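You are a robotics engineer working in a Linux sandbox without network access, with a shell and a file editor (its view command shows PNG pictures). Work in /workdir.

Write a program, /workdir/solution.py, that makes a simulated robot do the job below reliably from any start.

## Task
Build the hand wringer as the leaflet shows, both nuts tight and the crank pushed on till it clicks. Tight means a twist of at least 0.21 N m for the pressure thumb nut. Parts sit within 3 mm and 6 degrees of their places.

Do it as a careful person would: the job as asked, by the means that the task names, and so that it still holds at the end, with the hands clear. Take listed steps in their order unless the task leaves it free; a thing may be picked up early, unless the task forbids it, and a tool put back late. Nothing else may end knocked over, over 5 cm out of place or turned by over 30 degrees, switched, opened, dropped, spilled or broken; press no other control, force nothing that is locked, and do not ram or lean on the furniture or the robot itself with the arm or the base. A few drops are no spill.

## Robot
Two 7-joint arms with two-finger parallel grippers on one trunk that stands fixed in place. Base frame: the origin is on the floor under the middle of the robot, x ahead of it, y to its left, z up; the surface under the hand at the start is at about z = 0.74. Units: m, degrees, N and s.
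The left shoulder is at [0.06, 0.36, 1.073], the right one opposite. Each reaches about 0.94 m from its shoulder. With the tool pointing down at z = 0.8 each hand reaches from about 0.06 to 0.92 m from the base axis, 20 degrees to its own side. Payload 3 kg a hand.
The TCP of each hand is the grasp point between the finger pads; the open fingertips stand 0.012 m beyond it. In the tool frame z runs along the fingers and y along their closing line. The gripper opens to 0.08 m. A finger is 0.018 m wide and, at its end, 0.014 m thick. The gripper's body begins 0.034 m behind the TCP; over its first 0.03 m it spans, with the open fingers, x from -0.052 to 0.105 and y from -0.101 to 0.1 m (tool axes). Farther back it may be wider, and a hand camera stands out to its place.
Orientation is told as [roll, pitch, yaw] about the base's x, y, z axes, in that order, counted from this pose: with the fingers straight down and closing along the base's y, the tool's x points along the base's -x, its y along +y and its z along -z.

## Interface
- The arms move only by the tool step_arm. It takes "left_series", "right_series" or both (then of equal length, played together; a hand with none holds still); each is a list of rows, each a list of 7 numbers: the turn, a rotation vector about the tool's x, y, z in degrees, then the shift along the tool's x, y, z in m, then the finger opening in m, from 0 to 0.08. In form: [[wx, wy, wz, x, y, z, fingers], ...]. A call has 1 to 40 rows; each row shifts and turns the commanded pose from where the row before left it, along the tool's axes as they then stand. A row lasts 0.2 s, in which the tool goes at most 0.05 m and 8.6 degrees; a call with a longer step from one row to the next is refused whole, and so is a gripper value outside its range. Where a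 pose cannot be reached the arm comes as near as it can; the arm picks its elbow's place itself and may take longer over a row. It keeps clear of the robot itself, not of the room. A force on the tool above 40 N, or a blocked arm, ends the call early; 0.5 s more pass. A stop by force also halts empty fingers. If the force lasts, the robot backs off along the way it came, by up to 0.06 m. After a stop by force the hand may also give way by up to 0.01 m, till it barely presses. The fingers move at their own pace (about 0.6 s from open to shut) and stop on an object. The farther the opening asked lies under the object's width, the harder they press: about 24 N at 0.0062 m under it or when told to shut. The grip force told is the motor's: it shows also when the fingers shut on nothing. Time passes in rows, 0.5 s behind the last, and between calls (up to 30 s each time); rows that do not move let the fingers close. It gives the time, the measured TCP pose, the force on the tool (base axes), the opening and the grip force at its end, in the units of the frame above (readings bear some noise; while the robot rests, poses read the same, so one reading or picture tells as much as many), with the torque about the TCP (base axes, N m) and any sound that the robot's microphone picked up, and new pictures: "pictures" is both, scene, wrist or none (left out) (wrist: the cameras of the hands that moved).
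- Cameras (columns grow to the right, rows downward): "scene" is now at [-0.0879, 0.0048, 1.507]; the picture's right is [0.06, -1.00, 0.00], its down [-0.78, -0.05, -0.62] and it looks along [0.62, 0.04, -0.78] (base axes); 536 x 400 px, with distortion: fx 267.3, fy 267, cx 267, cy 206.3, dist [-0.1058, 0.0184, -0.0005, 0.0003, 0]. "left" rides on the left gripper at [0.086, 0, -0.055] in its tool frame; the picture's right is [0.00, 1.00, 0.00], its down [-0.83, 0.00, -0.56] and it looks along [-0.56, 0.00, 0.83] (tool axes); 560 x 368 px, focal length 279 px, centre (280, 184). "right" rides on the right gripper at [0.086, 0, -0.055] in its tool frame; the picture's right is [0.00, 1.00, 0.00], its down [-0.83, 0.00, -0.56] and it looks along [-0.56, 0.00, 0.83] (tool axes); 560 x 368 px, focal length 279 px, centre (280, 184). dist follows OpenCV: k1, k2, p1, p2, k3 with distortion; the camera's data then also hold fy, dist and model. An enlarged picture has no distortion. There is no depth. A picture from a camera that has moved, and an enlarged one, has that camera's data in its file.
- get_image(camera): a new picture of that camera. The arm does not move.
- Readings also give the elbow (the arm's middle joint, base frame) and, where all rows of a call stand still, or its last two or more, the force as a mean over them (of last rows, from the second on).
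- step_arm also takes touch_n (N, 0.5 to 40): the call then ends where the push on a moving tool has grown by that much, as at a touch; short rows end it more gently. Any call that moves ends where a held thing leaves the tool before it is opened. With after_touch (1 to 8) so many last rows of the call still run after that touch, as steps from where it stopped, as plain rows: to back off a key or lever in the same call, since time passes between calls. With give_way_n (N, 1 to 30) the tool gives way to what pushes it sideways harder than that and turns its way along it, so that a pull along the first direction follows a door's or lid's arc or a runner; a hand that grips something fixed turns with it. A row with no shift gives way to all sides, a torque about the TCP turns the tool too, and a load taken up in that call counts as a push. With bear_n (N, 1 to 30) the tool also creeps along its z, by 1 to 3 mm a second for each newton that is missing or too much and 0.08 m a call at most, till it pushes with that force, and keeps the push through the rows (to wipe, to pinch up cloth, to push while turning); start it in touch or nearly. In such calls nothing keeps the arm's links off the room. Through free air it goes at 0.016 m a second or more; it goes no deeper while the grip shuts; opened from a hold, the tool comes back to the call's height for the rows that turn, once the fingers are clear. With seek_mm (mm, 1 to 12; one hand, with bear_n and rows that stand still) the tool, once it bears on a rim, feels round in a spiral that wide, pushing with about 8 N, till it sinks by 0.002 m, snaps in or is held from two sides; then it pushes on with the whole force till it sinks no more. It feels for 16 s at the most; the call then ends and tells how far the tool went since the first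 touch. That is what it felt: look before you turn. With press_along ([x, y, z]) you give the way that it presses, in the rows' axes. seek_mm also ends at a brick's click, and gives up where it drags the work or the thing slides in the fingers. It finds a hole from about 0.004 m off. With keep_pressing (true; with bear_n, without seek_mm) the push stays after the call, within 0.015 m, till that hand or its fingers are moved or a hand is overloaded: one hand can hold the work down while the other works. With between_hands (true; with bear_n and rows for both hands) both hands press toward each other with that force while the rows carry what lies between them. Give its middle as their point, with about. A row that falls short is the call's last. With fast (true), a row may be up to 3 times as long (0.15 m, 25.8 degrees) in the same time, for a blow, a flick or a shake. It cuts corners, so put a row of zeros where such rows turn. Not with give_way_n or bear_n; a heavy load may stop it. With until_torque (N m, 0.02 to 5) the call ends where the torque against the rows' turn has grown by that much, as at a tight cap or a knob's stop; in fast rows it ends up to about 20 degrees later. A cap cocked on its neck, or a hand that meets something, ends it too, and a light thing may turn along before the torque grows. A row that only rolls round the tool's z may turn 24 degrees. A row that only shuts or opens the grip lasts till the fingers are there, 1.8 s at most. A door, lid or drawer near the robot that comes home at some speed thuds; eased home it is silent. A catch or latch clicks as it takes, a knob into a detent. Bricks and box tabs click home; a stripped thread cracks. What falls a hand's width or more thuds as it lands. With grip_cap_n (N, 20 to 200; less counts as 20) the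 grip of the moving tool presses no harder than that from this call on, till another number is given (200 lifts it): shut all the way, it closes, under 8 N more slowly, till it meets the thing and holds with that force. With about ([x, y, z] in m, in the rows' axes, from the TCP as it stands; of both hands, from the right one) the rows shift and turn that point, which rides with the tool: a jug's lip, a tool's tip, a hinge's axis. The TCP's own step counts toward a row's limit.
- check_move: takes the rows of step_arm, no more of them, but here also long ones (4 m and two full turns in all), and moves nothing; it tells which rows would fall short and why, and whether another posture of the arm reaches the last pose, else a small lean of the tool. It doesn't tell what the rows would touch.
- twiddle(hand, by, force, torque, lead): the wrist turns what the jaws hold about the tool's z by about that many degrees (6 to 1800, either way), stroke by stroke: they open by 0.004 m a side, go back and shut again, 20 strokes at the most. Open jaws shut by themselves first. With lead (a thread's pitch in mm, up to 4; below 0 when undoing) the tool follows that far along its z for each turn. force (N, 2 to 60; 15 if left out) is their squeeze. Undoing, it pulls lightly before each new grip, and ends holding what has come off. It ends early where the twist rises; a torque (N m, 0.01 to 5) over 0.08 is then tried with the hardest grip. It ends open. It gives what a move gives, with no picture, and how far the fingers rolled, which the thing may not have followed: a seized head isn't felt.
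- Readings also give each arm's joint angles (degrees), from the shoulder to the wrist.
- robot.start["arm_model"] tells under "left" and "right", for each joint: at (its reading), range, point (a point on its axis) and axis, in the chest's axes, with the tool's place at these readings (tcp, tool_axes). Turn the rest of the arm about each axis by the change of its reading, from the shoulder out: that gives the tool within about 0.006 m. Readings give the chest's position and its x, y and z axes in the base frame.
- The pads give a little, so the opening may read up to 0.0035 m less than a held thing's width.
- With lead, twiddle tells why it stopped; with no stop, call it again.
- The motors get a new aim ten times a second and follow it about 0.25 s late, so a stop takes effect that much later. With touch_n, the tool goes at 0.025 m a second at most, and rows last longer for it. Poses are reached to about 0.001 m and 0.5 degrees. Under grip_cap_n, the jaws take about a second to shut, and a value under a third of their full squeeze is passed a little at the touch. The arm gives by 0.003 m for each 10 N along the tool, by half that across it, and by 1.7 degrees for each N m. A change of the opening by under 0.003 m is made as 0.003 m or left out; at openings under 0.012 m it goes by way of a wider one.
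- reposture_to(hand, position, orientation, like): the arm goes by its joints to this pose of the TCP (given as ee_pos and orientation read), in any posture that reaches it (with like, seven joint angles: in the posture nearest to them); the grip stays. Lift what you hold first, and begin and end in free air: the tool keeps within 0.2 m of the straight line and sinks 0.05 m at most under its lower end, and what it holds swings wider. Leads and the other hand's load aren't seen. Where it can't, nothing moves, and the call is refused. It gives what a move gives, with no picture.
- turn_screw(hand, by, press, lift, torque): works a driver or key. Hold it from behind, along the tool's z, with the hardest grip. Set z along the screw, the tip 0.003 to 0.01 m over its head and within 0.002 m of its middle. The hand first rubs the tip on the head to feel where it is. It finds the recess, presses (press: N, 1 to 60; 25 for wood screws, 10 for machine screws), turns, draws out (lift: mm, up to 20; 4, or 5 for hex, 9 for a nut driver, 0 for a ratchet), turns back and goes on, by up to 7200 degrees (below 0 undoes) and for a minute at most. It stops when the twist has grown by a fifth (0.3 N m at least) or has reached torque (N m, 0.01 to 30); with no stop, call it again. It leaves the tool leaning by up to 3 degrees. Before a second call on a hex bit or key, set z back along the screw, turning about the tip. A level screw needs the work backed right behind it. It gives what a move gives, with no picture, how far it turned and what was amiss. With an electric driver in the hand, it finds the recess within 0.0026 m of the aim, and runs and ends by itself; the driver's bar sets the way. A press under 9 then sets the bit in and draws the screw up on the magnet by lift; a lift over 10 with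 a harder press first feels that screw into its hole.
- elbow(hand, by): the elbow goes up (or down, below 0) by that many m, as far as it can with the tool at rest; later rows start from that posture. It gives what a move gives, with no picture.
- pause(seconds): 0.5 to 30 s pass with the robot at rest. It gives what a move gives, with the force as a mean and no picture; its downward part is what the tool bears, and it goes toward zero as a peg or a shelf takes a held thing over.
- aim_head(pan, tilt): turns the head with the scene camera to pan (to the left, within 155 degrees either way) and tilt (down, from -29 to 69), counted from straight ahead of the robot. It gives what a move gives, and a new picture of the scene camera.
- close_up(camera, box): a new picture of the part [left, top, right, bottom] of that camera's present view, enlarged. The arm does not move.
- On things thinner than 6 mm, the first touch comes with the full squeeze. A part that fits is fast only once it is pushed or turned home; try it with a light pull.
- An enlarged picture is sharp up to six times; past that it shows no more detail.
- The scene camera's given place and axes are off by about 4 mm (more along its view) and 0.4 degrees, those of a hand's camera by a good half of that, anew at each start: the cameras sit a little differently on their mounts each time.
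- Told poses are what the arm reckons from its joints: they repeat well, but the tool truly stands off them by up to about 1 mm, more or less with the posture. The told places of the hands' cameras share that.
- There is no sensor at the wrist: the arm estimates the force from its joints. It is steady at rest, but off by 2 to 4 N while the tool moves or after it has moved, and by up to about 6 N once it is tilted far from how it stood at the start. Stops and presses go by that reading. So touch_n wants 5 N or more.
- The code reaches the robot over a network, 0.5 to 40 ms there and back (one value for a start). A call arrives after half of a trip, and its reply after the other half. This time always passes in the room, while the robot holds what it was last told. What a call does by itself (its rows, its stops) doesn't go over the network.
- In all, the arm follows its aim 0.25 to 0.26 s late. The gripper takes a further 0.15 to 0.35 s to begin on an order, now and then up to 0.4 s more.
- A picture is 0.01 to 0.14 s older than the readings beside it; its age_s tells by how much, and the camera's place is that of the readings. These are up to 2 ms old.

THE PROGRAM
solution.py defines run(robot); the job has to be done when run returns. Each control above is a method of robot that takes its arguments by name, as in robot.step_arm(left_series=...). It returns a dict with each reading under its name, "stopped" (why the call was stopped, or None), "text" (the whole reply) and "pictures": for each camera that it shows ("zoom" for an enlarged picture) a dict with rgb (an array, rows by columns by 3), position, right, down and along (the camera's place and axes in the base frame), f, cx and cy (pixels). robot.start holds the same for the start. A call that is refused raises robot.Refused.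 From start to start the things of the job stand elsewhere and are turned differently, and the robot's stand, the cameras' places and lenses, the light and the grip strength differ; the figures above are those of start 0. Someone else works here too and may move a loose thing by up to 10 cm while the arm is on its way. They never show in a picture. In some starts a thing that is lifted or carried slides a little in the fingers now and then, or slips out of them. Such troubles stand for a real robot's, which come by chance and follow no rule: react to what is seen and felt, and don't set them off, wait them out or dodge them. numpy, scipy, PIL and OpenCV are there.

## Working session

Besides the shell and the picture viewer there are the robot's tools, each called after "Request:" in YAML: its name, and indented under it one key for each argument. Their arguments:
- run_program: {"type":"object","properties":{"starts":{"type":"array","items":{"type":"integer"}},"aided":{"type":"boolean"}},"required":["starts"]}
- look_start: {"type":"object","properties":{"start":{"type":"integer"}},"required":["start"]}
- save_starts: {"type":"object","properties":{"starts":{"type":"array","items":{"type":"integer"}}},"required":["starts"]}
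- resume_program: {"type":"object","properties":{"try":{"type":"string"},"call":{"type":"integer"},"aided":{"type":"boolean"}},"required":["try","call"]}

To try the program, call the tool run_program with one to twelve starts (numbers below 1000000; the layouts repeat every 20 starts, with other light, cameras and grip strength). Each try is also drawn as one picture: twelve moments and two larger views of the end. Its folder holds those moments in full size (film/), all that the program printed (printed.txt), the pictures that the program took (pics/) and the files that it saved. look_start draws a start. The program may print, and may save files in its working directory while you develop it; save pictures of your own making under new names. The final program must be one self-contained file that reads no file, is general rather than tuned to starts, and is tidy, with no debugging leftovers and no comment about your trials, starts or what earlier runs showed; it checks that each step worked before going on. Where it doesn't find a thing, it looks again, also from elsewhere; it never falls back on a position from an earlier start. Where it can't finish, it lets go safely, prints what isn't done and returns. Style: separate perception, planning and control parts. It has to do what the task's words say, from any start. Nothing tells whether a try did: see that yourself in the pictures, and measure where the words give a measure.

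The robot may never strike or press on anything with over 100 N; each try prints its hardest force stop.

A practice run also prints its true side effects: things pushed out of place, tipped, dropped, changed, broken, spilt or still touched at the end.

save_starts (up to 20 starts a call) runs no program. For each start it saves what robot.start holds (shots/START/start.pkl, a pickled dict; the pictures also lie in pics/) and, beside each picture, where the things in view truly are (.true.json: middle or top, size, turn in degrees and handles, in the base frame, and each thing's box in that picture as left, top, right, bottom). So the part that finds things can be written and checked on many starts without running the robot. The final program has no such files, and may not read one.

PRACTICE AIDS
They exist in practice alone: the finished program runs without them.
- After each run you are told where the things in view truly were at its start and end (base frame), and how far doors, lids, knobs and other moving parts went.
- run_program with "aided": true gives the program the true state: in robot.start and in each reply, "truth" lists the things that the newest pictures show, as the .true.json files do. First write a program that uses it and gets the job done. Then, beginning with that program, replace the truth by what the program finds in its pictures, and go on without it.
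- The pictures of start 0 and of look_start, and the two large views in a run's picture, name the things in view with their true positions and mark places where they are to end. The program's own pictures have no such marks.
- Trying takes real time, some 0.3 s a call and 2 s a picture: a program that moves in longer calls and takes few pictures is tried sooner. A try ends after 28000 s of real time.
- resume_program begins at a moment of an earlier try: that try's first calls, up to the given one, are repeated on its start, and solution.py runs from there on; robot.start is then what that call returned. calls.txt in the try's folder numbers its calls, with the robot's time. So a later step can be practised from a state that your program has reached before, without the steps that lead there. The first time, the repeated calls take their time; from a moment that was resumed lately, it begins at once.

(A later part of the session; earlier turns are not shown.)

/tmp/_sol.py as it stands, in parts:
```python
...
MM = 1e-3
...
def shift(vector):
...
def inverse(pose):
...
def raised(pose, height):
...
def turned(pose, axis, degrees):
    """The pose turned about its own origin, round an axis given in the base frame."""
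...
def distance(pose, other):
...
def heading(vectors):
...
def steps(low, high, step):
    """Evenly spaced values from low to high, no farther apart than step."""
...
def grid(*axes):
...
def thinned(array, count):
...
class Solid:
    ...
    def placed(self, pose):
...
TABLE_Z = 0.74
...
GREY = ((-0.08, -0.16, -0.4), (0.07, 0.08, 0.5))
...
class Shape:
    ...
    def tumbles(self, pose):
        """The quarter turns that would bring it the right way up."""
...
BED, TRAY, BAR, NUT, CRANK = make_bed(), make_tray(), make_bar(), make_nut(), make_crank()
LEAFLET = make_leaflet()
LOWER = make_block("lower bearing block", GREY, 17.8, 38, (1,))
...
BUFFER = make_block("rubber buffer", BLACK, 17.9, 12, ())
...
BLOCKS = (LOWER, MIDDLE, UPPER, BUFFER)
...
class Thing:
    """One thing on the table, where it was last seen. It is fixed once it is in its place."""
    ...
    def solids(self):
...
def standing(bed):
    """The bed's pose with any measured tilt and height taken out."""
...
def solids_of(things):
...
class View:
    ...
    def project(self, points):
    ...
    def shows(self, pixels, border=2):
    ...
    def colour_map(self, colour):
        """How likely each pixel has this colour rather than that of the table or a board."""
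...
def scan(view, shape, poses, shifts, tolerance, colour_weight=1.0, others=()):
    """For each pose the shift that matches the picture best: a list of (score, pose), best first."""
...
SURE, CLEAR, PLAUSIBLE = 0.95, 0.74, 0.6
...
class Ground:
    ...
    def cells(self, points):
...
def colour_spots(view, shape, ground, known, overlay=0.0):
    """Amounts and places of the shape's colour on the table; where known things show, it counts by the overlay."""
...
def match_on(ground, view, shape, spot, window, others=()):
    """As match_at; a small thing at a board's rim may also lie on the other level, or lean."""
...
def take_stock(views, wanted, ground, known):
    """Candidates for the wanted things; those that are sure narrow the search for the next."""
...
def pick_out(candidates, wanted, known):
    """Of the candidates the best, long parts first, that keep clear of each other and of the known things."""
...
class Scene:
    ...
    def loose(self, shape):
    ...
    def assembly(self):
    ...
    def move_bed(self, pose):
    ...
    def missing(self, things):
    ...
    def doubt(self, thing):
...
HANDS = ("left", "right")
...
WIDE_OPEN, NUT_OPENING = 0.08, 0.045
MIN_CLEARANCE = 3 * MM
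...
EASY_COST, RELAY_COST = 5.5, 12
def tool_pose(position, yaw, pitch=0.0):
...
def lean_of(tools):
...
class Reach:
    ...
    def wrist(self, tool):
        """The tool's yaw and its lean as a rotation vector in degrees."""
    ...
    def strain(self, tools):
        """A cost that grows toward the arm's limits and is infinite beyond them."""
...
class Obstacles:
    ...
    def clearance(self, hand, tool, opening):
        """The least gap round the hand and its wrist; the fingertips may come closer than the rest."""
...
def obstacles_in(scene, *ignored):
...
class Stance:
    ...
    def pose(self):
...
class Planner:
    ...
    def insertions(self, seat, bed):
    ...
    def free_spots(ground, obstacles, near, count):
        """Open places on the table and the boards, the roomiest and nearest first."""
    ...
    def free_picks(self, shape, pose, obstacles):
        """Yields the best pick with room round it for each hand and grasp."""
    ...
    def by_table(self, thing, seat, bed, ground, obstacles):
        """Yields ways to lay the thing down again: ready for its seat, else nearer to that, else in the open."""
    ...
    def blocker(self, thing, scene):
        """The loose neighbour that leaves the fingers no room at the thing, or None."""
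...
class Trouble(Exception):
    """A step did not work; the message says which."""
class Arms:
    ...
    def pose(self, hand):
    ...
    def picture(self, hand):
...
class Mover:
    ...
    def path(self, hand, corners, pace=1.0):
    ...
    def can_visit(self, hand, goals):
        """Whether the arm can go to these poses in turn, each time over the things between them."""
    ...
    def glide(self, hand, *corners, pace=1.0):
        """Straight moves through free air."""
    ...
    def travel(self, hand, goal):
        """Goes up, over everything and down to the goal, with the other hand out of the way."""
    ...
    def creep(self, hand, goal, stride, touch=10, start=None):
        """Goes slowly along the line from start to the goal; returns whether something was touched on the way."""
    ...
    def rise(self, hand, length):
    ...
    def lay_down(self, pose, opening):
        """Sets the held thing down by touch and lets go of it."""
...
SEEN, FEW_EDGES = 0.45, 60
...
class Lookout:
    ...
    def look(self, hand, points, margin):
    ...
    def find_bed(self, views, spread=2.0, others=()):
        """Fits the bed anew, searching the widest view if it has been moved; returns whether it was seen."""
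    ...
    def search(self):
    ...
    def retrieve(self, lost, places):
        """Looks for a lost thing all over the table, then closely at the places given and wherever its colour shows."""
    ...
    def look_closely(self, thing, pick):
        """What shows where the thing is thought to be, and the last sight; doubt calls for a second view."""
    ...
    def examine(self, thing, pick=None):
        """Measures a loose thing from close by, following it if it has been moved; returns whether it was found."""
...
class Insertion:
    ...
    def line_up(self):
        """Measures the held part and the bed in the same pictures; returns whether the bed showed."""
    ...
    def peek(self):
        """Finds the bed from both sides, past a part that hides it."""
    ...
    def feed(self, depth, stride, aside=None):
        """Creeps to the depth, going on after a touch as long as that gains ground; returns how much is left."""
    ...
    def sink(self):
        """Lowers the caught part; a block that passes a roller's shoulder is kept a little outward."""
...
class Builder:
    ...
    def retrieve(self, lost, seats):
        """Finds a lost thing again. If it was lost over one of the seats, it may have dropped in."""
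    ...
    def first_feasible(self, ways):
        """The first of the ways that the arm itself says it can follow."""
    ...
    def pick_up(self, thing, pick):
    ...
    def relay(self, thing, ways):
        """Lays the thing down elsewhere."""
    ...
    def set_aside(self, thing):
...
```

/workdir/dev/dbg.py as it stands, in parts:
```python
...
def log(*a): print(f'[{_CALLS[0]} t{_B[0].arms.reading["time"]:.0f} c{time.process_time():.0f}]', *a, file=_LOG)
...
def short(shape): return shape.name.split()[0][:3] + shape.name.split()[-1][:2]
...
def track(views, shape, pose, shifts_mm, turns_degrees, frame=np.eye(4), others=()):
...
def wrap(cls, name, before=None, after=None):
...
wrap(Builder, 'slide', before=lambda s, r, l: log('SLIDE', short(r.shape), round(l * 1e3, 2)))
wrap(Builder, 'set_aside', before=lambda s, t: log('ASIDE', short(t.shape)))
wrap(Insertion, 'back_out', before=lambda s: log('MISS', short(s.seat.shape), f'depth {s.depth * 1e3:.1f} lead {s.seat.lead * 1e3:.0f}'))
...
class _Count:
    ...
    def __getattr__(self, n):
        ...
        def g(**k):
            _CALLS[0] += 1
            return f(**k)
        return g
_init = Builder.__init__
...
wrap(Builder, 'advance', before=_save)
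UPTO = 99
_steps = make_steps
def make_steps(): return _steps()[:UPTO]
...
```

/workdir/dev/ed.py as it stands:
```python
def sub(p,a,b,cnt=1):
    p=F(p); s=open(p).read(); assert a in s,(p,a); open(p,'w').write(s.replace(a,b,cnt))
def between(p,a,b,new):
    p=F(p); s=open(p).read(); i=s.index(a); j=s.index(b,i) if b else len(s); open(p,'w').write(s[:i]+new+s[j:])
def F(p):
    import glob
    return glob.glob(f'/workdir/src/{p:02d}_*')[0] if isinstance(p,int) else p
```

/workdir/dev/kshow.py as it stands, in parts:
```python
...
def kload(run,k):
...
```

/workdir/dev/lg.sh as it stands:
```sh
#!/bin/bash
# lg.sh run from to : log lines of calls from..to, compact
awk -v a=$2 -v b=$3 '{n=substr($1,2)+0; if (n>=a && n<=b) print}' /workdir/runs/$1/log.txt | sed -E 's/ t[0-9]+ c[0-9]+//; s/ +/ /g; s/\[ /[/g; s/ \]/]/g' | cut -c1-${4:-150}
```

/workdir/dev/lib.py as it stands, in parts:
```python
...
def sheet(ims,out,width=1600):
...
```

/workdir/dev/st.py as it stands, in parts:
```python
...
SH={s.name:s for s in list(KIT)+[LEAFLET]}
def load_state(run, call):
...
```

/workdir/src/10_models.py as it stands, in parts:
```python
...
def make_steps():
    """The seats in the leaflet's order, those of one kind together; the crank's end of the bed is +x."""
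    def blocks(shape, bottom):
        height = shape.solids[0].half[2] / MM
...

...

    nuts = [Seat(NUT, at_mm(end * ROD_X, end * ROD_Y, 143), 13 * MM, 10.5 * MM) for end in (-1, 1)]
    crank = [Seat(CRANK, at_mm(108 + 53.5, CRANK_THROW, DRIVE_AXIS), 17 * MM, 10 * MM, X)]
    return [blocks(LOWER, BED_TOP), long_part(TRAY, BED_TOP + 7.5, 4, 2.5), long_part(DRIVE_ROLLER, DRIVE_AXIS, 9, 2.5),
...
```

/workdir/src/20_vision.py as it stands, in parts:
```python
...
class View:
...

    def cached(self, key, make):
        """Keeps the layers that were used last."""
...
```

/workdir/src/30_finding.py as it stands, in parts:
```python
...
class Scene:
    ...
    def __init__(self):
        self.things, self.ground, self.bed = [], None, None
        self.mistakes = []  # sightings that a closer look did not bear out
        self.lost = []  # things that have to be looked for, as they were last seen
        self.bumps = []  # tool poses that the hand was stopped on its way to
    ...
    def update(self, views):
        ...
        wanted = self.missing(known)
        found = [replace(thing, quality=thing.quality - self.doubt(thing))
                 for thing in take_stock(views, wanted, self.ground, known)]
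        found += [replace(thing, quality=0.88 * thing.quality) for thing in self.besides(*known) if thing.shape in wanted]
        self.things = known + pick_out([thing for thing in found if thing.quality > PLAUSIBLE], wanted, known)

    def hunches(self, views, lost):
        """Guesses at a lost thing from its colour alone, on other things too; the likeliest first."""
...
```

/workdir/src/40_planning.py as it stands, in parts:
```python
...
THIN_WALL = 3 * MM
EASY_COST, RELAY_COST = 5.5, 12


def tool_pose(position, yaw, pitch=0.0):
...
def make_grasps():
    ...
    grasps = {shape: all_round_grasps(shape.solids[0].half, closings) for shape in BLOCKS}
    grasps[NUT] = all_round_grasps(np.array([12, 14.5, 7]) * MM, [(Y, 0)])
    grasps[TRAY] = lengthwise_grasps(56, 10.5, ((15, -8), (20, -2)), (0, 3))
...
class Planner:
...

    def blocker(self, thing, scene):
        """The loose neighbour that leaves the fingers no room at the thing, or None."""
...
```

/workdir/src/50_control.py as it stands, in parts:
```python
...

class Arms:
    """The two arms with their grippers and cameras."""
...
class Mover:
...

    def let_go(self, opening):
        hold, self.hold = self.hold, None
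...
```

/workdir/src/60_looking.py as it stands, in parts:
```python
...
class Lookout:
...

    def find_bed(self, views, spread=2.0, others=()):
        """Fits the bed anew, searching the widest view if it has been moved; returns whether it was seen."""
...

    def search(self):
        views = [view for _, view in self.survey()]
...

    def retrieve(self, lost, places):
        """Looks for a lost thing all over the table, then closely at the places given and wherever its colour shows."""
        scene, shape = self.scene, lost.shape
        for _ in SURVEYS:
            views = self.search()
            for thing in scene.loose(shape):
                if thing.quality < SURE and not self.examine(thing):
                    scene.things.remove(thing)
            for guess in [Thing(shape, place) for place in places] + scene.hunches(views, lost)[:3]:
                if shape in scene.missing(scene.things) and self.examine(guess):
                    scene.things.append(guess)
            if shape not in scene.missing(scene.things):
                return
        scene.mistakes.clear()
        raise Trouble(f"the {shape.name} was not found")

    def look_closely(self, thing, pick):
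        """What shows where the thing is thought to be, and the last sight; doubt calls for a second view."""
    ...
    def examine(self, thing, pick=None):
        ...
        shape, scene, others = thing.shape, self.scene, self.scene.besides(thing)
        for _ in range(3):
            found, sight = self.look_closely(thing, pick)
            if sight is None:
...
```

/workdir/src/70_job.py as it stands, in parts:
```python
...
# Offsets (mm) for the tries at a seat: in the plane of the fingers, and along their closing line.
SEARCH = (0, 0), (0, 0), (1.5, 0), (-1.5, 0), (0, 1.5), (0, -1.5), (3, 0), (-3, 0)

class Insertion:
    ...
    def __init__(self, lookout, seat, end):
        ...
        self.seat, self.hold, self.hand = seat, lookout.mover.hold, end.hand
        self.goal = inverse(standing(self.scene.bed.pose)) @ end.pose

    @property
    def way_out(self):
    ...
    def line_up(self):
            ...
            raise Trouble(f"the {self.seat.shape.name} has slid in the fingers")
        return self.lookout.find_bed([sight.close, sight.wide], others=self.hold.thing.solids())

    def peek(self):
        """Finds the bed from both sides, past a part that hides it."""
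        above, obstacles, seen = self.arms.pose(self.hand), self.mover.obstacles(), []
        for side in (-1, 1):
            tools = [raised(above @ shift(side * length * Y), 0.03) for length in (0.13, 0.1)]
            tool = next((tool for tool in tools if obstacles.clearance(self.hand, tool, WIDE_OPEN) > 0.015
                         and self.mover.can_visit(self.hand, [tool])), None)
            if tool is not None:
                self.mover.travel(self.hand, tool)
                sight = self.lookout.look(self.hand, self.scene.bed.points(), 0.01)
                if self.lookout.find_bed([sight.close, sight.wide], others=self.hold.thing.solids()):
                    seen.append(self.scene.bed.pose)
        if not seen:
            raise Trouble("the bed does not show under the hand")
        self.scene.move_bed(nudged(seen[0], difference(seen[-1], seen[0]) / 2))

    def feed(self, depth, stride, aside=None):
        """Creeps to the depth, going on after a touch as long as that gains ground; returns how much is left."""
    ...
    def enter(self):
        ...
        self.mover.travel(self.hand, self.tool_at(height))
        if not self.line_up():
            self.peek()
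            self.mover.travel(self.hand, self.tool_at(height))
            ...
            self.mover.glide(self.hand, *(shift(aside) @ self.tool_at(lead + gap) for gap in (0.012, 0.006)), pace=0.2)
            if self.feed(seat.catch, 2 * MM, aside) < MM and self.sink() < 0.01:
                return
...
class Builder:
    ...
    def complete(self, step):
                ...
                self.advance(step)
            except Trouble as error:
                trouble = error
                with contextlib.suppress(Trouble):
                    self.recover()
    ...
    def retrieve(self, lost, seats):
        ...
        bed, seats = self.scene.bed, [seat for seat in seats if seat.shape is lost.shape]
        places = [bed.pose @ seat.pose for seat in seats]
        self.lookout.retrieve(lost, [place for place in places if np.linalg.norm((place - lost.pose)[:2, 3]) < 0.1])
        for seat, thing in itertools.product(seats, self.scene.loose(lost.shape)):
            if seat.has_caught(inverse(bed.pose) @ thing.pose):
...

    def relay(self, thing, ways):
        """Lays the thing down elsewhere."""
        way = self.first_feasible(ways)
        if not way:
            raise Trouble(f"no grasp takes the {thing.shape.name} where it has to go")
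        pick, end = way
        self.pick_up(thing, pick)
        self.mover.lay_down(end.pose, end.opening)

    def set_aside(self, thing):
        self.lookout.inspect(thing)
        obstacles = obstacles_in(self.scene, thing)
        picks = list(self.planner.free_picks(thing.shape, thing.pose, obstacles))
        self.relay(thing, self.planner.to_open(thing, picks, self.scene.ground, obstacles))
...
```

View /tmp/k.png

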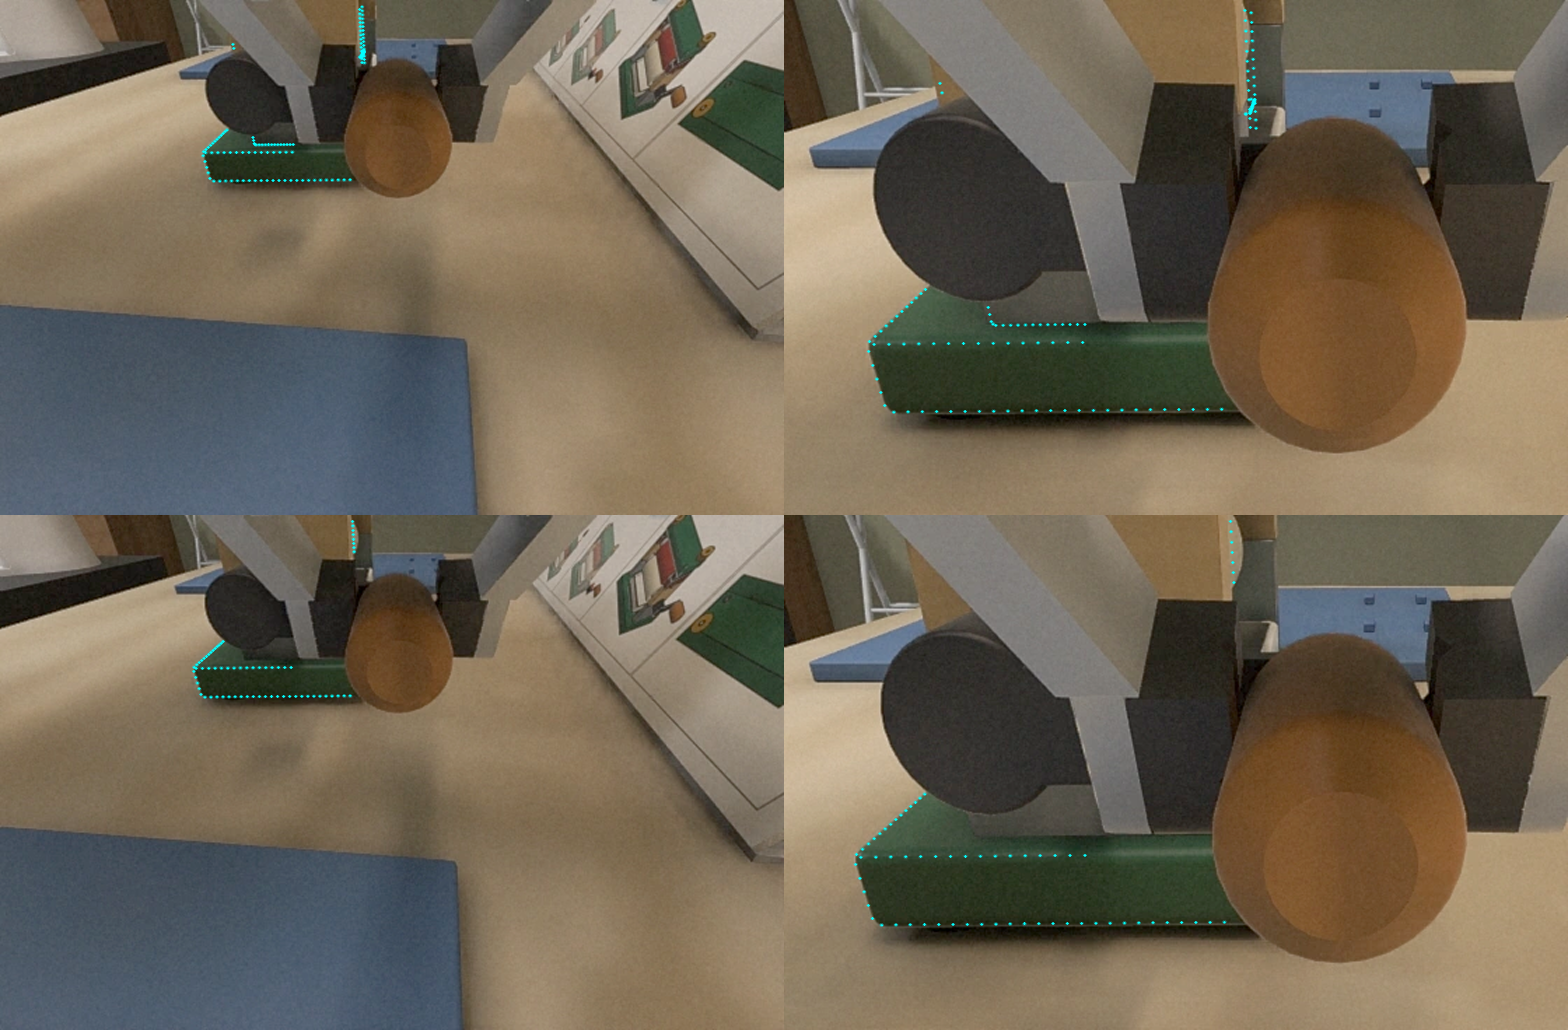

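```bash
cd /workdir; cat > /tmp/t4.py <<'E'
exec(open('/workdir/dev/st.py').read())
sc,seats,P=load_state(sys.argv[1],sys.argv[2]); sh={'l':LOWER,'c':CRANK}[sys.argv[3]]
t=sc.loose(sh)[0]; print(t.pose, 'tumbles',sh.tumbles(t.pose)); ob=obstacles_in(sc,t); print('bed',sc.bed.pose[:3,3],heading(sc.bed.pose[:3,0]))
print([ (o.shape.name[:8], (o.pose[:3,3]*1e3).round()) for o in sc.things if distance(o.pose,t.pose)<.25])
seat=[s for s in seats if s.shape is sh and s.part is None][0]
ins=P.insertions(seat,sc.bed.pose); print('insertions',len(ins))
picks=P.picks(sh,t.pose,62); print('picks',len(picks))
fp=list(P.free_picks(sh,t.pose,ob)); print('free',len(fp))
for p in fp[:400:max(1,len(fp)//25)]: print(' ',p.hand,f'w {p.grasp.width:.3f} lean {lean_of(p.tool):.0f} yaw {P.reach[p.hand].wrist(p.tool)[0]:.0f} cost {p.cost:.1f} crowd {p.crowding:.1f}',p.grasp.pose[:3,2])
spots=P.free_spots(sc.ground,ob,(t.pose[:3,3]+sc.bed.pose[:3,3]+[.45,0,0])/3,30); print('spots',np.array(spots)[:12].round(2).tolist())
print('blocker',P.blocker(t,sc))
t0=time.time()
for w in itertools.islice(P.by_table(t,seat,sc.bed.pose,sc.ground,ob),5): print('way',w[0],w[1].hand,lean_of(w[1].tool),lean_of(w[2].tool),w[2].pose[:3,3],sh.tumbles(w[2].pose))
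print(time.time()-t0)
E
python /tmp/t4.py 025_start73 134 l; ls runs/025_start68/state* | tail -3; python /tmp/t4.py 025_start68 $(ls runs/025_start68/state* | tail -1 | sed -E 's/.*state0*([0-9]+).pkl/\1/') c
```

```text
[[-0.   -0.65  0.76  0.64]
 [-0.    0.76  0.65 -0.12]
 [-1.   -0.   -0.    0.75]
 [ 0.    0.    0.    1.  ]] tumbles 1
bed [ 0.46 -0.06  0.74] -51.48385357361986
[('leaflet', array([682., -24., 741.])), ('bed', array([464., -55., 739.])), ('drip tra', array([ 488., -289.,  757.])), ('cream dr', array([ 570., -334.,  767.])), ('lower be', array([ 641., -121.,  748.]))]
insertions 612
picks 325
free 0
spots [[0.57, 0.03], [0.36, -0.13], [0.6, -0.01], [0.54, 0.08], [0.6, 0.08], [0.33, -0.09], [0.69, -0.39], [0.75, -0.39], [0.63, -0.07], [0.68, 0.33], [0.32, -0.16], [0.72, -0.43]]
blocker None
0.8977005481719971
runs/025_start68/state1229.pkl
runs/025_start68/state1237.pkl
runs/025_start68/state1245.pkl
[[ 0.91  0.42  0.    0.63]
 [-0.42  0.91 -0.   -0.09]
 [-0.   -0.    1.    0.75]
 [ 0.    0.    0.    1.  ]] tumbles 0
bed [0.57 0.05 0.74] -83.4138008098176
[('leaflet', array([737.,  63., 742.])), ('bed', array([568.,  53., 740.])), ('drip tra', array([569.,  54., 768.])), ('cream dr', array([568.,  54., 798.])), ('lower be', array([579., -45., 780.])), ('red top ', array([568.,  52., 835.])), ('top bear', array([580., -44., 843.])), ('middle b', array([580., -44., 817.])), ('rubber b', array([580., -44., 859.])), ('top bar', array([568.,  53., 870.])), ('thumb nu', array([598., -42., 883.])), ('crank', array([634., -86., 750.]))]
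insertions 6
picks 22
free 0
spots [[0.41, -0.07], [0.39, -0.01], [0.44, 0.02], [0.45, -0.04], [0.74, -0.3], [0.36, 0.03], [0.8, -0.3], [0.74, -0.36], [0.36, -0.1], [0.8, -0.36], [0.86, -0.3], [0.68, -0.1]]
blocker None
0.12848186492919922
```

```bash
cd /workdir; dev/lg.sh 025_start64 45 60 250; dev/lg.sh 025_start64 105 245 250 | grep -E "stock|recog|NOT" ; cat > /tmp/t5.py <<'E'
exec(open('/workdir/dev/st.py').read())
_a=sys.argv; sys.argv=_a[:1]; __name__='x'; exec(open('/workdir/dev/kshow.py').read().split('\n',2)[2]); sys.argv=_a
run=sys.argv[1]; ims=[]; P=np.array([.447,.5,.768]); sc,_,_=load_state(run,sorted(glob.glob(f'/workdir/runs/{run}/state*'))[0][-8:-4])
for f in sorted(glob.glob(f'/workdir/runs/{run}/k*_survey*'))[:3]:
    d=kload(run,os.path.basename(f)[1:4]); known=[Thing(SH[n],p,q) for n,p,q,fx in d['things'] if n!=LOWER.name]
    for v in d['views']:
        u=v.project(P).astype(int)
        if v.shows(u):
            sp=colour_spots(v,LOWER,sc.ground,known); r=[i for i,(a,s) in enumerate(sp) if np.linalg.norm(s[:2]-P[:2])<.03]
            m=match_on(sc.ground,v,LOWER,P,.02)
            print(f[-15:],u,'rank',r,[round(sp[i][0],2) for i in r],[round(a,2) for a,_ in sp[:5]],'match',round(m[0].quality,2),m[0].pose[:3,3]*1e3)
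            pad=lambda a:cv2.resize(cv2.getRectSubPix(a,(140,140),tuple(map(float,u))),(280,280))
            ims+=[pad(v.rgb).astype(np.uint8),cv2.cvtColor((pad(v.colour_map(GREY))*255).astype(np.uint8),cv2.COLOR_GRAY2RGB)]
sheet(ims,'/tmp/k.png')
E
python /tmp/t5.py 025_start64
```

```text
[48] k009 find_bed bedbe s=0.79 n=644 [3.24 -1.09 1.4 0.21 0.02 0.14]
[48] k010 hand_eye bedbe s=0.81 n=673 [-0.84 1.94 0.65 0.1 0.07 0.06]
[48] k011 hand_eye bedbe s=0.83 n=599 [-3.21 1.01 0.69 -0.19 -0.04 -0.14]
[48] k012 hand_eye bedbe s=0.78 n=642 [-0.08 0.14 1.52 0.32 0.03 0.]
[48] mount right [0.45 -2.34 -0.08 -0.07 -0.13 -0.14] bed [566.42 51.18 740.04] 137.06
[48] k013 stock topba:1.21 dritr:1.21 redro:1.11 topbl:1.25 midbl:1.23 topbl:1.19 rubbu:1.19 thunu:1.19 midbl:1.18 thunu:1.16 crero:0.98 rubbu:1.06 cracr:1.06 lowbl:0.98 lowbl:0.92 missing []
[53] k014 recognise 1 lowbl -> rubbu q=1.17 [446.97 -314.83 755.19] d [-1.17 -6.44 -13.63 6.03 0.08 -0.29] flat
[53] TROUBLE in advance : a rubber buffer was taken for a lower bearing block
[53] recover None
[60] k015 recognise 1 lowbl -> lowbl q=0.94 [429.34 -378.02 765.2] d [-0.24 -0.82 -2.02 -1.49 -0.56 -0.92] LEAN
[131] k029 stock topba:1.21 dritr:1.10 rubbu:1.20 redro:1.05 topbl:1.18 rubbu:1.18 thunu:1.18 topbl:1.16 midbl:1.13 midbl:1.11 thunu:1.11 cracr:1.09 crero:0.90 lowbl:0.91 missing []
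[136] k030 recognise 1 lowbl -> lowbl q=0.91 [284.4 203.97 772.78] d [7.33 19.8 5.78 33.29 35.02 -85.58] LEAN
[140] k031 recognise 2 lowbl -> lowbl q=0.51 [284.4 204.35 772.37] d [-0.01 0.38 -0.4 -0. 0. -0.] LEAN
[144] k032 recognise 1 lowbl -> lowbl q=0.81 [289.21 178.13 773.23] d [-2.22 11.45 20.23 -45.45 3.96 1.85] LEAN
[148] k033 recognise 2 lowbl -> lowbl q=0.44 [289.08 179.25 771.36] d [-0.13 1.13 -1.87 -0.17 -0.07 0.06] LEAN
[152] k034 recognise 1 lowbl -> lowbl q=0.75 [283.39 210.41 773.05] d [16.96 6.55 20.05 133.36 -1.87 3.13] LEAN
[156] k035 recognise 2 lowbl -> lowbl q=0.42 [273.63 208.99 773.19] d [-9.75 -1.42 0.14 -0.25 3.41 0.74] LEAN
[156] NOTTHERE lowbl [255.6 158.41 753.]
[161] k036 recognise 1 lowbl -> lowbl q=0.24 [618.81 -19.26 792.62] d [-19.57 -3.34 13.71 14.94 -80.26 -63.56] LEAN
[161] NOTTHERE lowbl [638.37 -15.92 778.91]
[166] k037 recognise 1 lowbl -> lowbl q=0.83 [712.62 -26.49 772.32] d [-21.16 -6.27 19.32 105.41 -15.74 23.85] LEAN
[172] k038 recognise 2 lowbl -> lowbl q=0.61 [714.15 -29.15 773.45] d [1.53 -2.66 1.12 -3.89 5.21 -1.44] LEAN
[172] NOTTHERE lowbl [733.78 -20.22 753.]
[177] k039 recognise 1 lowbl -> lowbl q=0.81 [728. 16.81 760.4] d [-11.88 -14.81 7.4 -7.58 68.63 -8.63] LEAN
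[183] k040 recognise 2 lowbl -> lowbl q=0.55 [719.93 -5.77 766.25] d [-8.06 -22.58 5.85 23.5 -79.33 1.81] LEAN
[189] k041 recognise 1 lowbl -> lowbl q=0.73 [768.92 5.56 764.47] d [-28.83 4.69 11.47 -80.19 62.22 32.95] LEAN
[195] k042 recognise 2 lowbl -> lowbl q=0.32 [807.3 9.86 774.21] d [9.55 8.99 21.21 41.75 -40.07 -81.57] LEAN
[200] k043 recognise 1 lowbl -> lowbl q=0.79 [786.18 -67.07 773.74] d [-36.93 -24.38 20.74 -30.8 35.01 -57.24] LEAN
[206] k044 recognise 2 lowbl -> lowbl q=0.64 [785.68 -67.19 773.31] d [-0.5 -0.12 -0.43 -0.12 0.22 0.07] LEAN
[206] NOTTHERE lowbl [819.41 -33.07 753.]
[211] k045 recognise 1 lowbl -> lowbl q=0.77 [726.62 122.5 757.62] d [-7.1 1.69 4.62 3.48 67.69 7.69] LEAN
[217] k046 recognise 2 lowbl -> lowbl q=0.61 [732.81 118.58 758.48] d [6.19 -3.92 0.85 1.73 -1.38 0.73] LEAN
[217] NOTTHERE lowbl [733.72 120.81 753.]
[239] k047 stock topba:1.21 dritr:1.18 redro:1.12 rubbu:1.20 crero:1.04 thunu:1.18 thunu:1.18 topbl:1.17 lowbl:1.16 midbl:1.15 rubbu:1.14 topbl:1.14 midbl:1.10 cracr:1.06 missing []
[245] k048 recognise 1 lowbl -> lowbl q=1.08 [446.91 499.9 767.36] d [-0.19 0.07 -0.64 -0.02 0.06 -0.26] flat
k013_survey.pkl [804 280] rank [6] [np.float32(0.27)] [np.float32(0.65), np.float32(0.52), np.float32(0.46), np.float32(0.43), np.float32(0.36)] match 0.96 [446.87 499.69 767.31]
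k029_survey.pkl [621 282] rank [0] [np.float32(0.58)] [np.float32(0.58), np.float32(0.47), np.float32(0.46), np.float32(0.27), np.float32(0.18)] match 0.98 [453.43 505.05 760.7 ]
k029_survey.pkl [1067  282] rank [0] [np.float32(0.49)] [np.float32(0.49), np.float32(0.47), np.float32(0.46), np.float32(0.39), np.float32(0.31)] match 0.93 [446.82 501.49 766.42]
k047_survey.pkl [628 212] rank [0] [np.float32(0.62)] [np.float32(0.62), np.float32(0.32), np.float32(0.27), np.float32(0.18), np.float32(0.14)] match 1.15 [447.09 499.85 767.89]
k047_survey.pkl [1097  208] rank [0] [np.float32(0.43)] [np.float32(0.43), np.float32(0.15), np.float32(0.12), np.float32(0.11), np.float32(0.08)] match 0.97 [445.86 500.77 767.26]
```

View /tmp/k.png

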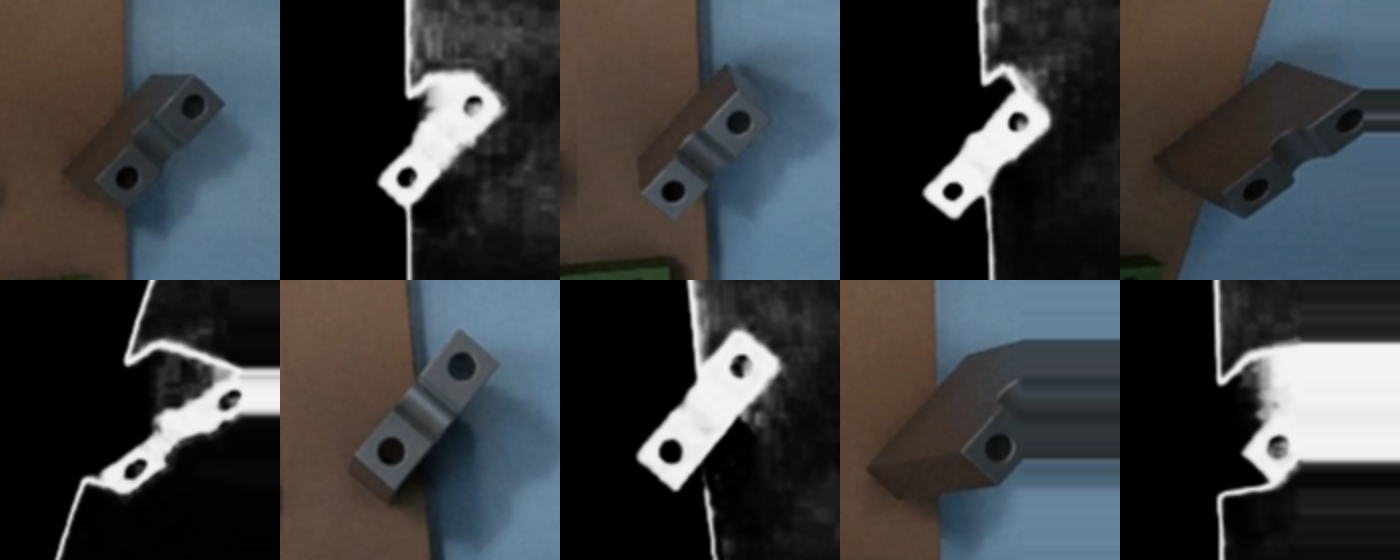

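```bash
cd /workdir; cat > /tmp/e1.py <<'E'
exec(open('dev/ed.py').read())
# models
sub(10,'17 * MM, 10 * MM, X)]','17 * MM, 6.5 * MM, X)]')
# vision
sub(20,'''    def cached(self, key, make):''','''    def cover(self, solids):
        """Counts these solids among those that stand in front of the picture."""
        self.blinds, self.cache = [*self.blinds, *solids], {}

    def cached(self, key, make):''')
# finding
sub(30,'''        self.mistakes = []  # sightings that a closer look did not bear out
''','''        self.candidates = []  # all sightings of the last survey
        self.mistakes = []  # sightings that a closer look did not bear out
''')
sub(30,'''        found = [replace(thing, quality=thing.quality - self.doubt(thing))
                 for thing in take_stock(views, wanted, self.ground, known)]
''','''        self.candidates = take_stock(views, wanted, self.ground, known)
        found = [replace(thing, quality=thing.quality - self.doubt(thing)) for thing in self.candidates]
''')
sub(30,'''    def hunches(self, views, lost):''','''    def runners_up(self, shape):
        """The best sightings of the shape that were passed over and have not been refuted."""
        open_to_doubt = [thing for thing in self.candidates if thing.shape is shape and not self.doubt(thing)]
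        return pick_out([thing for thing in open_to_doubt if thing.quality > PLAUSIBLE], {shape: 2}, self.things)

    def hunches(self, views, lost):''')
# planning
sub(40,'''    grasps[NUT] =''','''    for grasp in grasps[BUFFER]:
        grasp.makeshift = grasp.width > 0.05  # squeezed lengthwise, its holes no longer match the rods
    grasps[NUT] =''')
sub(40,'''EASY_COST, RELAY_COST = 5.5, 12
''','''EASY_COST, RELAY_COST = 5.5, 12
SHOVE = 0.07
''')
sub(40,'''    def blocker(self, thing, scene):''','''    def shoves(self, thing, scene):
        """Yields a hand and the two ends of a stroke of its shut fingers that pushes the thing into the open."""
        obstacles, around, points = obstacles_in(scene, thing), obstacles_in(scene), thinned(thing.points(), 200)
        foot, options = np.r_[points[:, :2].mean(0), points[:, 2].min()], []
        upper, tall = points[points[:, 2] > foot[2] + 6 * MM], obstacles.points[obstacles.points[:, 2] > TABLE_Z + 0.04]
        for way in (apply(turn(Z, course), X) for course in range(0, 360, 30)):
            gaps = [obstacles.tree.query(upper + length * way)[0].min() for length in steps(0, SHOVE, 0.01)]
            goal = foot + SHOVE * way
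            if min(gaps) < min(gaps[0], 5 * MM) - MM or not scene.ground.table[scene.ground.cells(points + 2 * SHOVE * way)].all():
                continue
            start = foot + (np.min((points - foot) @ way) - 0.024) * way + 0.019 * Z
            openness = np.linalg.norm((tall - goal)[:, :2], axis=1).min(initial=0.15)
            for yaw, pitch in itertools.product(range(0, 360, 30), (0, -20, 20, -40, 40)):
                stroke = np.array([tool_pose(start + length * way, yaw, pitch) for length in steps(0, SHOVE, 0.02)])
                options += [(reach.strain(stroke).max() + abs(pitch) / 30 - 40 * openness, hand, stroke)
                            for hand, reach in self.reach.items()]
        for cost, hand, stroke in sorted(options, key=lambda option: option[0]):
            if (cost < np.inf and all(around.clearance(hand, raised(stroke[0], h), 0) > MIN_CLEARANCE for h in (0, 0.04))
                    and all(obstacles.clearance(hand, tool, 0) > MIN_CLEARANCE for tool in stroke[1:])):
                yield hand, stroke[0], stroke[-1]

    def blocker(self, thing, scene):''')
# control
sub(50,'''class Arms:''','''class Impasse(Trouble):
    """A trouble that another attempt would not mend."""


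class Arms:''')
sub(50,'''    def let_go(self, opening):''','''    def shove(self, hand, start, end, thing):
        """Lowers the shut fingers behind the thing and pushes it along the table."""
        self.arms.opening[hand] = 0.0
        self.travel(hand, raised(start, 0.04))
        if self.creep(hand, start, 4 * MM) or self.creep(hand, end, 4 * MM, 12):
            self.scene.bumps.append(start)
        stroke = (self.arms.pose(hand) - start)[:3, 3] * [1, 1, 0]
        thing.pose = shift(0.85 * stroke) @ thing.pose
        self.glide(hand, shift(-0.15 * stroke) @ self.arms.pose(hand), pace=0.3)
        self.rise(hand, 0.05)

    def let_go(self, opening):''')
# looking
between(60,'    def find_bed(','    def search(','''    def find_bed(self, views, spread=2.0):
        """Fits the bed anew, searching the last view if it has been moved; returns whether it was seen."""
        bed = self.scene.bed
        parts = solids_of(thing for thing in self.scene.assembly() if thing is not bed)
        start = standing(bed.pose)
        fit = track(views[::-1], BED, start, (spread, spread, spread / 2.5), (0.15, 0.15, 1), others=parts)
        if fit.count < FEW_EDGES:
            return False
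        if fit.support < SEEN:
            poses = [turned(start, Z, yaw) for yaw in range(-45, 46, 3)]
            shifts = grid(steps(-0.12, 0.12, 4 * MM), steps(-0.12, 0.12, 4 * MM), [0])
            for _, pose in scan(views[-1], BED, poses, shifts, 4 * MM, 0.5)[:3]:
                cover = [solid.placed(pose @ inverse(bed.pose)) for solid in parts]
                moved = track(views[-1:], BED, pose, (3, 3, 1), (0.15, 0.15, 1.5), others=cover)
                if moved.count > 2 * FEW_EDGES and moved.support > max(fit.support, SEEN + 0.15):
                    fit = moved
        if fit.support >= SEEN:
            self.scene.move_bed(fit.pose)
        return fit.support >= SEEN

''')
between(60,'    def retrieve(','    def look_closely(','''    def retrieve(self, lost, places):
        """Looks for a lost thing all over the table, then closely at the places given and wherever it may show."""
        scene, shape = self.scene, lost.shape
        for hunches in (1, 1, 3, 2, 3):
            views = self.search()
            for thing in scene.loose(shape):
                if thing.quality < SURE and not self.examine(thing):
                    scene.things.remove(thing)
            guesses = [Thing(shape, place) for place in places] + scene.runners_up(shape)
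            for guess in guesses + scene.hunches(views, lost)[:hunches]:
                if shape in scene.missing(scene.things) and self.examine(guess):
                    scene.things.append(guess)
            if shape not in scene.missing(scene.things):
                return
        raise Impasse(f"the {shape.name} was not found")

''')
sub(60,'''        for _ in range(3):
            found, sight = self.look_closely(thing, pick)''','''        for _ in range(3 if thing.quality > SURE else 2):
            found, sight = self.look_closely(thing, pick)''')
# job
sub(70,'''SEARCH = (0, 0), (0, 0), (1.5, 0), (-1.5, 0), (0, 1.5), (0, -1.5), (3, 0), (-3, 0)''',
'''SEARCH = (0, 0), (0, 0), (1.6, 0), (-1.6, 0), (0.9, 1.6), (-0.9, -1.6), (0.9, -1.6), (-0.9, 1.6), (3.2, 0), (-3.2, 0)''')
sub(70,'''        self.goal = inverse(standing(self.scene.bed.pose)) @ end.pose
''','''        self.goal = inverse(standing(self.scene.bed.pose)) @ end.pose
        self.side_views = []
''')
sub(70,'''        return self.lookout.find_bed([sight.close, sight.wide], others=self.hold.thing.solids())

''','''        return self.lookout.find_bed(self.side_views + self.past_part(sight))

    def past_part(self, sight):
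        for view in sight.close, sight.wide:
            view.cover(self.hold.thing.solids())
        return [sight.close, sight.wide]

''')
between(70,'    def peek(','    def feed(','''    def peek(self):
        """Finds the bed from both sides, past a part that hides it."""
        above, obstacles = self.arms.pose(self.hand), self.mover.obstacles()
        for side in (-1, 1):
            tools = [raised(above @ shift(side * length * Y), 0.03) for length in (0.13, 0.1, 0.06)]
            tool = next((tool for tool in tools if obstacles.clearance(self.hand, tool, WIDE_OPEN) > 0.015
                         and self.mover.can_visit(self.hand, [tool])), None)
            if tool is not None:
                self.mover.travel(self.hand, tool)
                self.side_views += self.past_part(self.lookout.look(self.hand, self.scene.bed.points(), 0.01))
        if not self.side_views or not self.lookout.find_bed(self.side_views, 3):
            raise Trouble("the bed does not show under the hand")

''')
sub(70,'''        if not self.line_up():
            self.peek()''','''        if seat.shape is CRANK or not self.line_up():
            self.peek()''')
sub(70,'''and self.sink() < 0.01:''','''and self.sink() < np.clip(lead / 3, 4.5 * MM, 0.01):''')
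sub(70,'''            except Trouble as error:
                trouble = error
''','''            except Impasse:
                raise
            except Trouble as error:
                trouble = error
''')
sub(70,'''        places = [bed.pose @ seat.pose for seat in seats]
''','''        places = [bed.pose @ shift(depth * seat.way_out) @ seat.pose
                  for seat in seats for depth in steps(0, seat.lead, 0.15)[:1 + (seat.lead > 0.02)]]
''')
between(70,'    def relay(','    def set_aside(','''    def relay(self, thing, ways):
        """Lays the thing down elsewhere or, where no grasp can, pushes it there."""
        way = self.first_feasible(ways)
        if way:
            pick, end = way
            self.pick_up(thing, pick)
            return self.mover.lay_down(end.pose, end.opening)
        for hand, *stroke in itertools.islice(self.planner.shoves(thing, self.scene), 20):
            if self.mover.can_visit(hand, stroke):
                return self.mover.shove(hand, *stroke, thing)
        raise Trouble(f"no hand takes the {thing.shape.name} where it has to go")

''')
sub(70,'''        places = [bed.pose @ shift(depth * seat.way_out) @ seat.pose
                  for seat in seats for depth in steps(0, seat.lead, 0.15)[:1 + (seat.lead > 0.02)]]
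''','''        places = [bed.pose @ seat.pose for seat in seats]
        places += [raised(bed.pose @ seat.pose, seat.lead - 0.01) for seat in seats if seat.shape in BLOCKS]
''')
sub('dev/dbg.py',"wrap(Builder, 'set_aside',","wrap(Mover, 'shove', before=lambda s, h, a, b, t: log('SHOVE', short(t.shape), h, a[:3, 3] * 1e3, b[:3, 3] * 1e3, round(lean_of(a))))\nwrap(Builder, 'set_aside',")
sub('dev/dbg.py',"""            _CALLS[0] += 1
""","""            _CALLS[0] += 1
            if _B[0] and _B[0].arms.reading['time'] > LIMIT: raise RuntimeError('dev time limit')
""")
sub('dev/dbg.py',"UPTO = 99\n","UPTO, LIMIT = 99, 2100\n")
E
python /tmp/e1.py; cat >> /tmp/t4.py <<'E'
t0=time.time()
for h,a,b in itertools.islice(P.shoves(t,sc),4): print('shove',h,a[:3,3],b[:3,3],lean_of(a),P.reach[h].wrist(a)[0])
print(time.time()-t0)
E
python /tmp/t4.py 025_start73 134 l | tail -5;  python /tmp/t4.py 025_start68 1245 c | tail -5; ls runs/023_start67/state* | tail -2
```

```text
spots [[0.57, 0.03], [0.36, -0.13], [0.6, -0.01], [0.54, 0.08], [0.6, 0.08], [0.33, -0.09], [0.69, -0.39], [0.75, -0.39], [0.63, -0.07], [0.68, 0.33], [0.32, -0.16], [0.72, -0.43]]
blocker None
1.1760714054107666
shove left [ 0.64 -0.06  0.76] [ 0.64 -0.13  0.76] 19.999999999999993 -180.0
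1.1190614700317383
spots [[0.41, -0.07], [0.39, -0.01], [0.44, 0.02], [0.45, -0.04], [0.74, -0.3], [0.36, 0.03], [0.8, -0.3], [0.74, -0.36], [0.36, -0.1], [0.8, -0.36], [0.86, -0.3], [0.68, -0.1]]
blocker None
0.17768096923828125
shove right [ 0.54 -0.09  0.76] [ 0.61 -0.09  0.76] 19.999999999999993 90.00000000000001
0.4041779041290283
runs/023_start67/state0330.pkl
runs/023_start67/state0350.pkl
```

```bash
cd /workdir; cat > /tmp/t6.py <<'E'
exec(open('/workdir/dev/st.py').read())
scene,seats,self=load_state(sys.argv[1],sys.argv[2]); sh={'l':LOWER,'c':CRANK}[sys.argv[3]]
thing=scene.loose(sh)[0]; L=[t for t in scene.things if t.shape is LEAFLET][0]; print(L.pose[:3,3],heading(L.pose[:3,0]))
obstacles, around, points = obstacles_in(scene, thing), obstacles_in(scene), thinned(thing.points(), 200)
foot = np.r_[points[:, :2].mean(0), points[:, 2].min()]
upper = points[points[:, 2] > foot[2] + 6 * MM]
for course in range(0,360,30):
    way=apply(turn(Z, course), X)
    gaps = [obstacles.tree.query(upper + length * way)[0].min() for length in steps(0, SHOVE, 0.01)]
    start = foot + (np.min((points - foot) @ way) - 0.024) * way + 0.019 * Z
    best=max((min(around.clearance(h,tool_pose(start,y,p),0),0.02),h,y,p) for h in HANDS for y in range(0,360,30) for p in (0,-20,20,-40,40) if self.reach[h].strain(tool_pose(start,y,p))<np.inf)
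    print(course,(np.array(gaps)*1e3).round(),scene.ground.table[scene.ground.cells(points + 2 * SHOVE * way)].mean(),best)
im=np.dstack([scene.ground.table*80]*3).astype(np.uint8); im[scene.ground.cells(obstacles.points[obstacles.points[:,2]<0.78])]=(255,0,0); im[scene.ground.cells(points)]=(0,255,0)
cv2.imwrite(f'/tmp/k{sys.argv[3]}.png',cv2.resize(im[::-1,::-1],None,fx=2,fy=2,interpolation=0))
E
python /tmp/t6.py 025_start73 134 l;  python /tmp/t6.py 025_start68 1245 c; python dev/mont.py /tmp/k.png 1 /tmp/kl.png /tmp/kc.png
```

```text
[ 0.68 -0.02  0.74] -1.3043174689862924
0 [12.  4.  3.  2.  1.  1.  1.  1.] 1.0 (np.float64(0.004148661416673449), 'right', 330, 20)
30 [12.  5.  2.  3.  1.  1.  1.  1.] 1.0 (np.float64(0.009033893667409863), 'right', 300, 0)
60 [12.  8.  5.  3.  1.  1.  0.  1.] 1.0 (np.float64(0.009033893667409863), 'right', 30, 0)
90 [12. 12. 12. 12. 13. 13. 13. 13.] 1.0 (np.float64(0.009033893667409863), 'right', 0, 0)
120 [12. 16. 21. 25. 29. 34. 38. 39.] 1.0 (np.float64(0.005772162298611416), 'right', 0, -20)
150 [12. 19. 21. 18. 14. 10.  7.  4.] 1.0 (np.float64(-0.004161839201050777), 'right', 0, -20)
180 [12. 20. 16.  6.  4.  2.  2.  2.] 1.0 (np.float64(-0.00032613291635657593), 'left', 0, -20)
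210 [12. 19. 21. 17. 15. 13. 12. 10.] 1.0 (np.float64(3.871907458181034e-05), 'left', 0, -20)
240 [12. 16. 20. 24. 28. 22. 12.  4.] 1.0 (np.float64(0.006679400928048028), 'left', 0, -20)
270 [12. 12. 12. 11. 11. 11. 11. 11.] 1.0 (np.float64(0.009033893667409863), 'right', 0, 0)
300 [12.  7.  3.  2.  1.  2.  2.  1.] 1.0 (np.float64(0.009033893667409863), 'right', 0, 0)
330 [12.  5.  2.  2.  1.  1.  1.  1.] 1.0 (np.float64(0.009033893667409863), 'right', 60, 0)
[0.74 0.06 0.74] -1.756602707028207
0 [ 9. 10. 11. 15. 23. 28. 19. 10.] 1.0 (np.float64(0.006816653309269781), 'right', 60, -20)
30 [ 9.  5.  3.  4. 10. 11.  7.  4.] 1.0 (np.float64(0.009171146048631616), 'right', 210, 0)
60 [9. 3. 2. 1. 2. 1. 1. 1.] 1.0 (np.float64(0.006816653309269781), 'right', 90, -20)
90 [9. 3. 2. 1. 2. 1. 1. 1.] 1.0 (np.float64(0.006816653309269781), 'right', 270, 20)
120 [9. 2. 1. 1. 1. 1. 1. 1.] 1.0 (np.float64(0.009171146048631616), 'right', 120, 0)
150 [9. 3. 2. 1. 1. 1. 1. 1.] 1.0 (np.float64(0.009171146048631616), 'right', 150, 0)
180 [9. 8. 7. 6. 5. 3. 3. 3.] 1.0 (np.float64(0.009171146048631616), 'right', 0, 0)
210 [ 9. 13. 17. 21. 17. 12.  7.  3.] 1.0 (np.float64(0.006816653309269781), 'right', 30, 20)
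240 [ 9. 17. 19. 11.  4.  3.  2.  1.] 1.0 (np.float64(-0.00355055115561539), 'right', 300, 40)
270 [ 9. 19. 17.  7.  3.  1.  1.  2.] 1.0 (np.float64(-0.011002813428510262), 'right', 330, 20)
300 [ 9. 18. 19. 11.  4.  3.  2.  2.] 1.0 (np.float64(-0.012613811534830991), 'right', 120, -20)
330 [ 9. 15. 21. 22. 17. 12.  7.  3.] 1.0 (np.float64(-0.00797644809304024), 'right', 180, 40)
```

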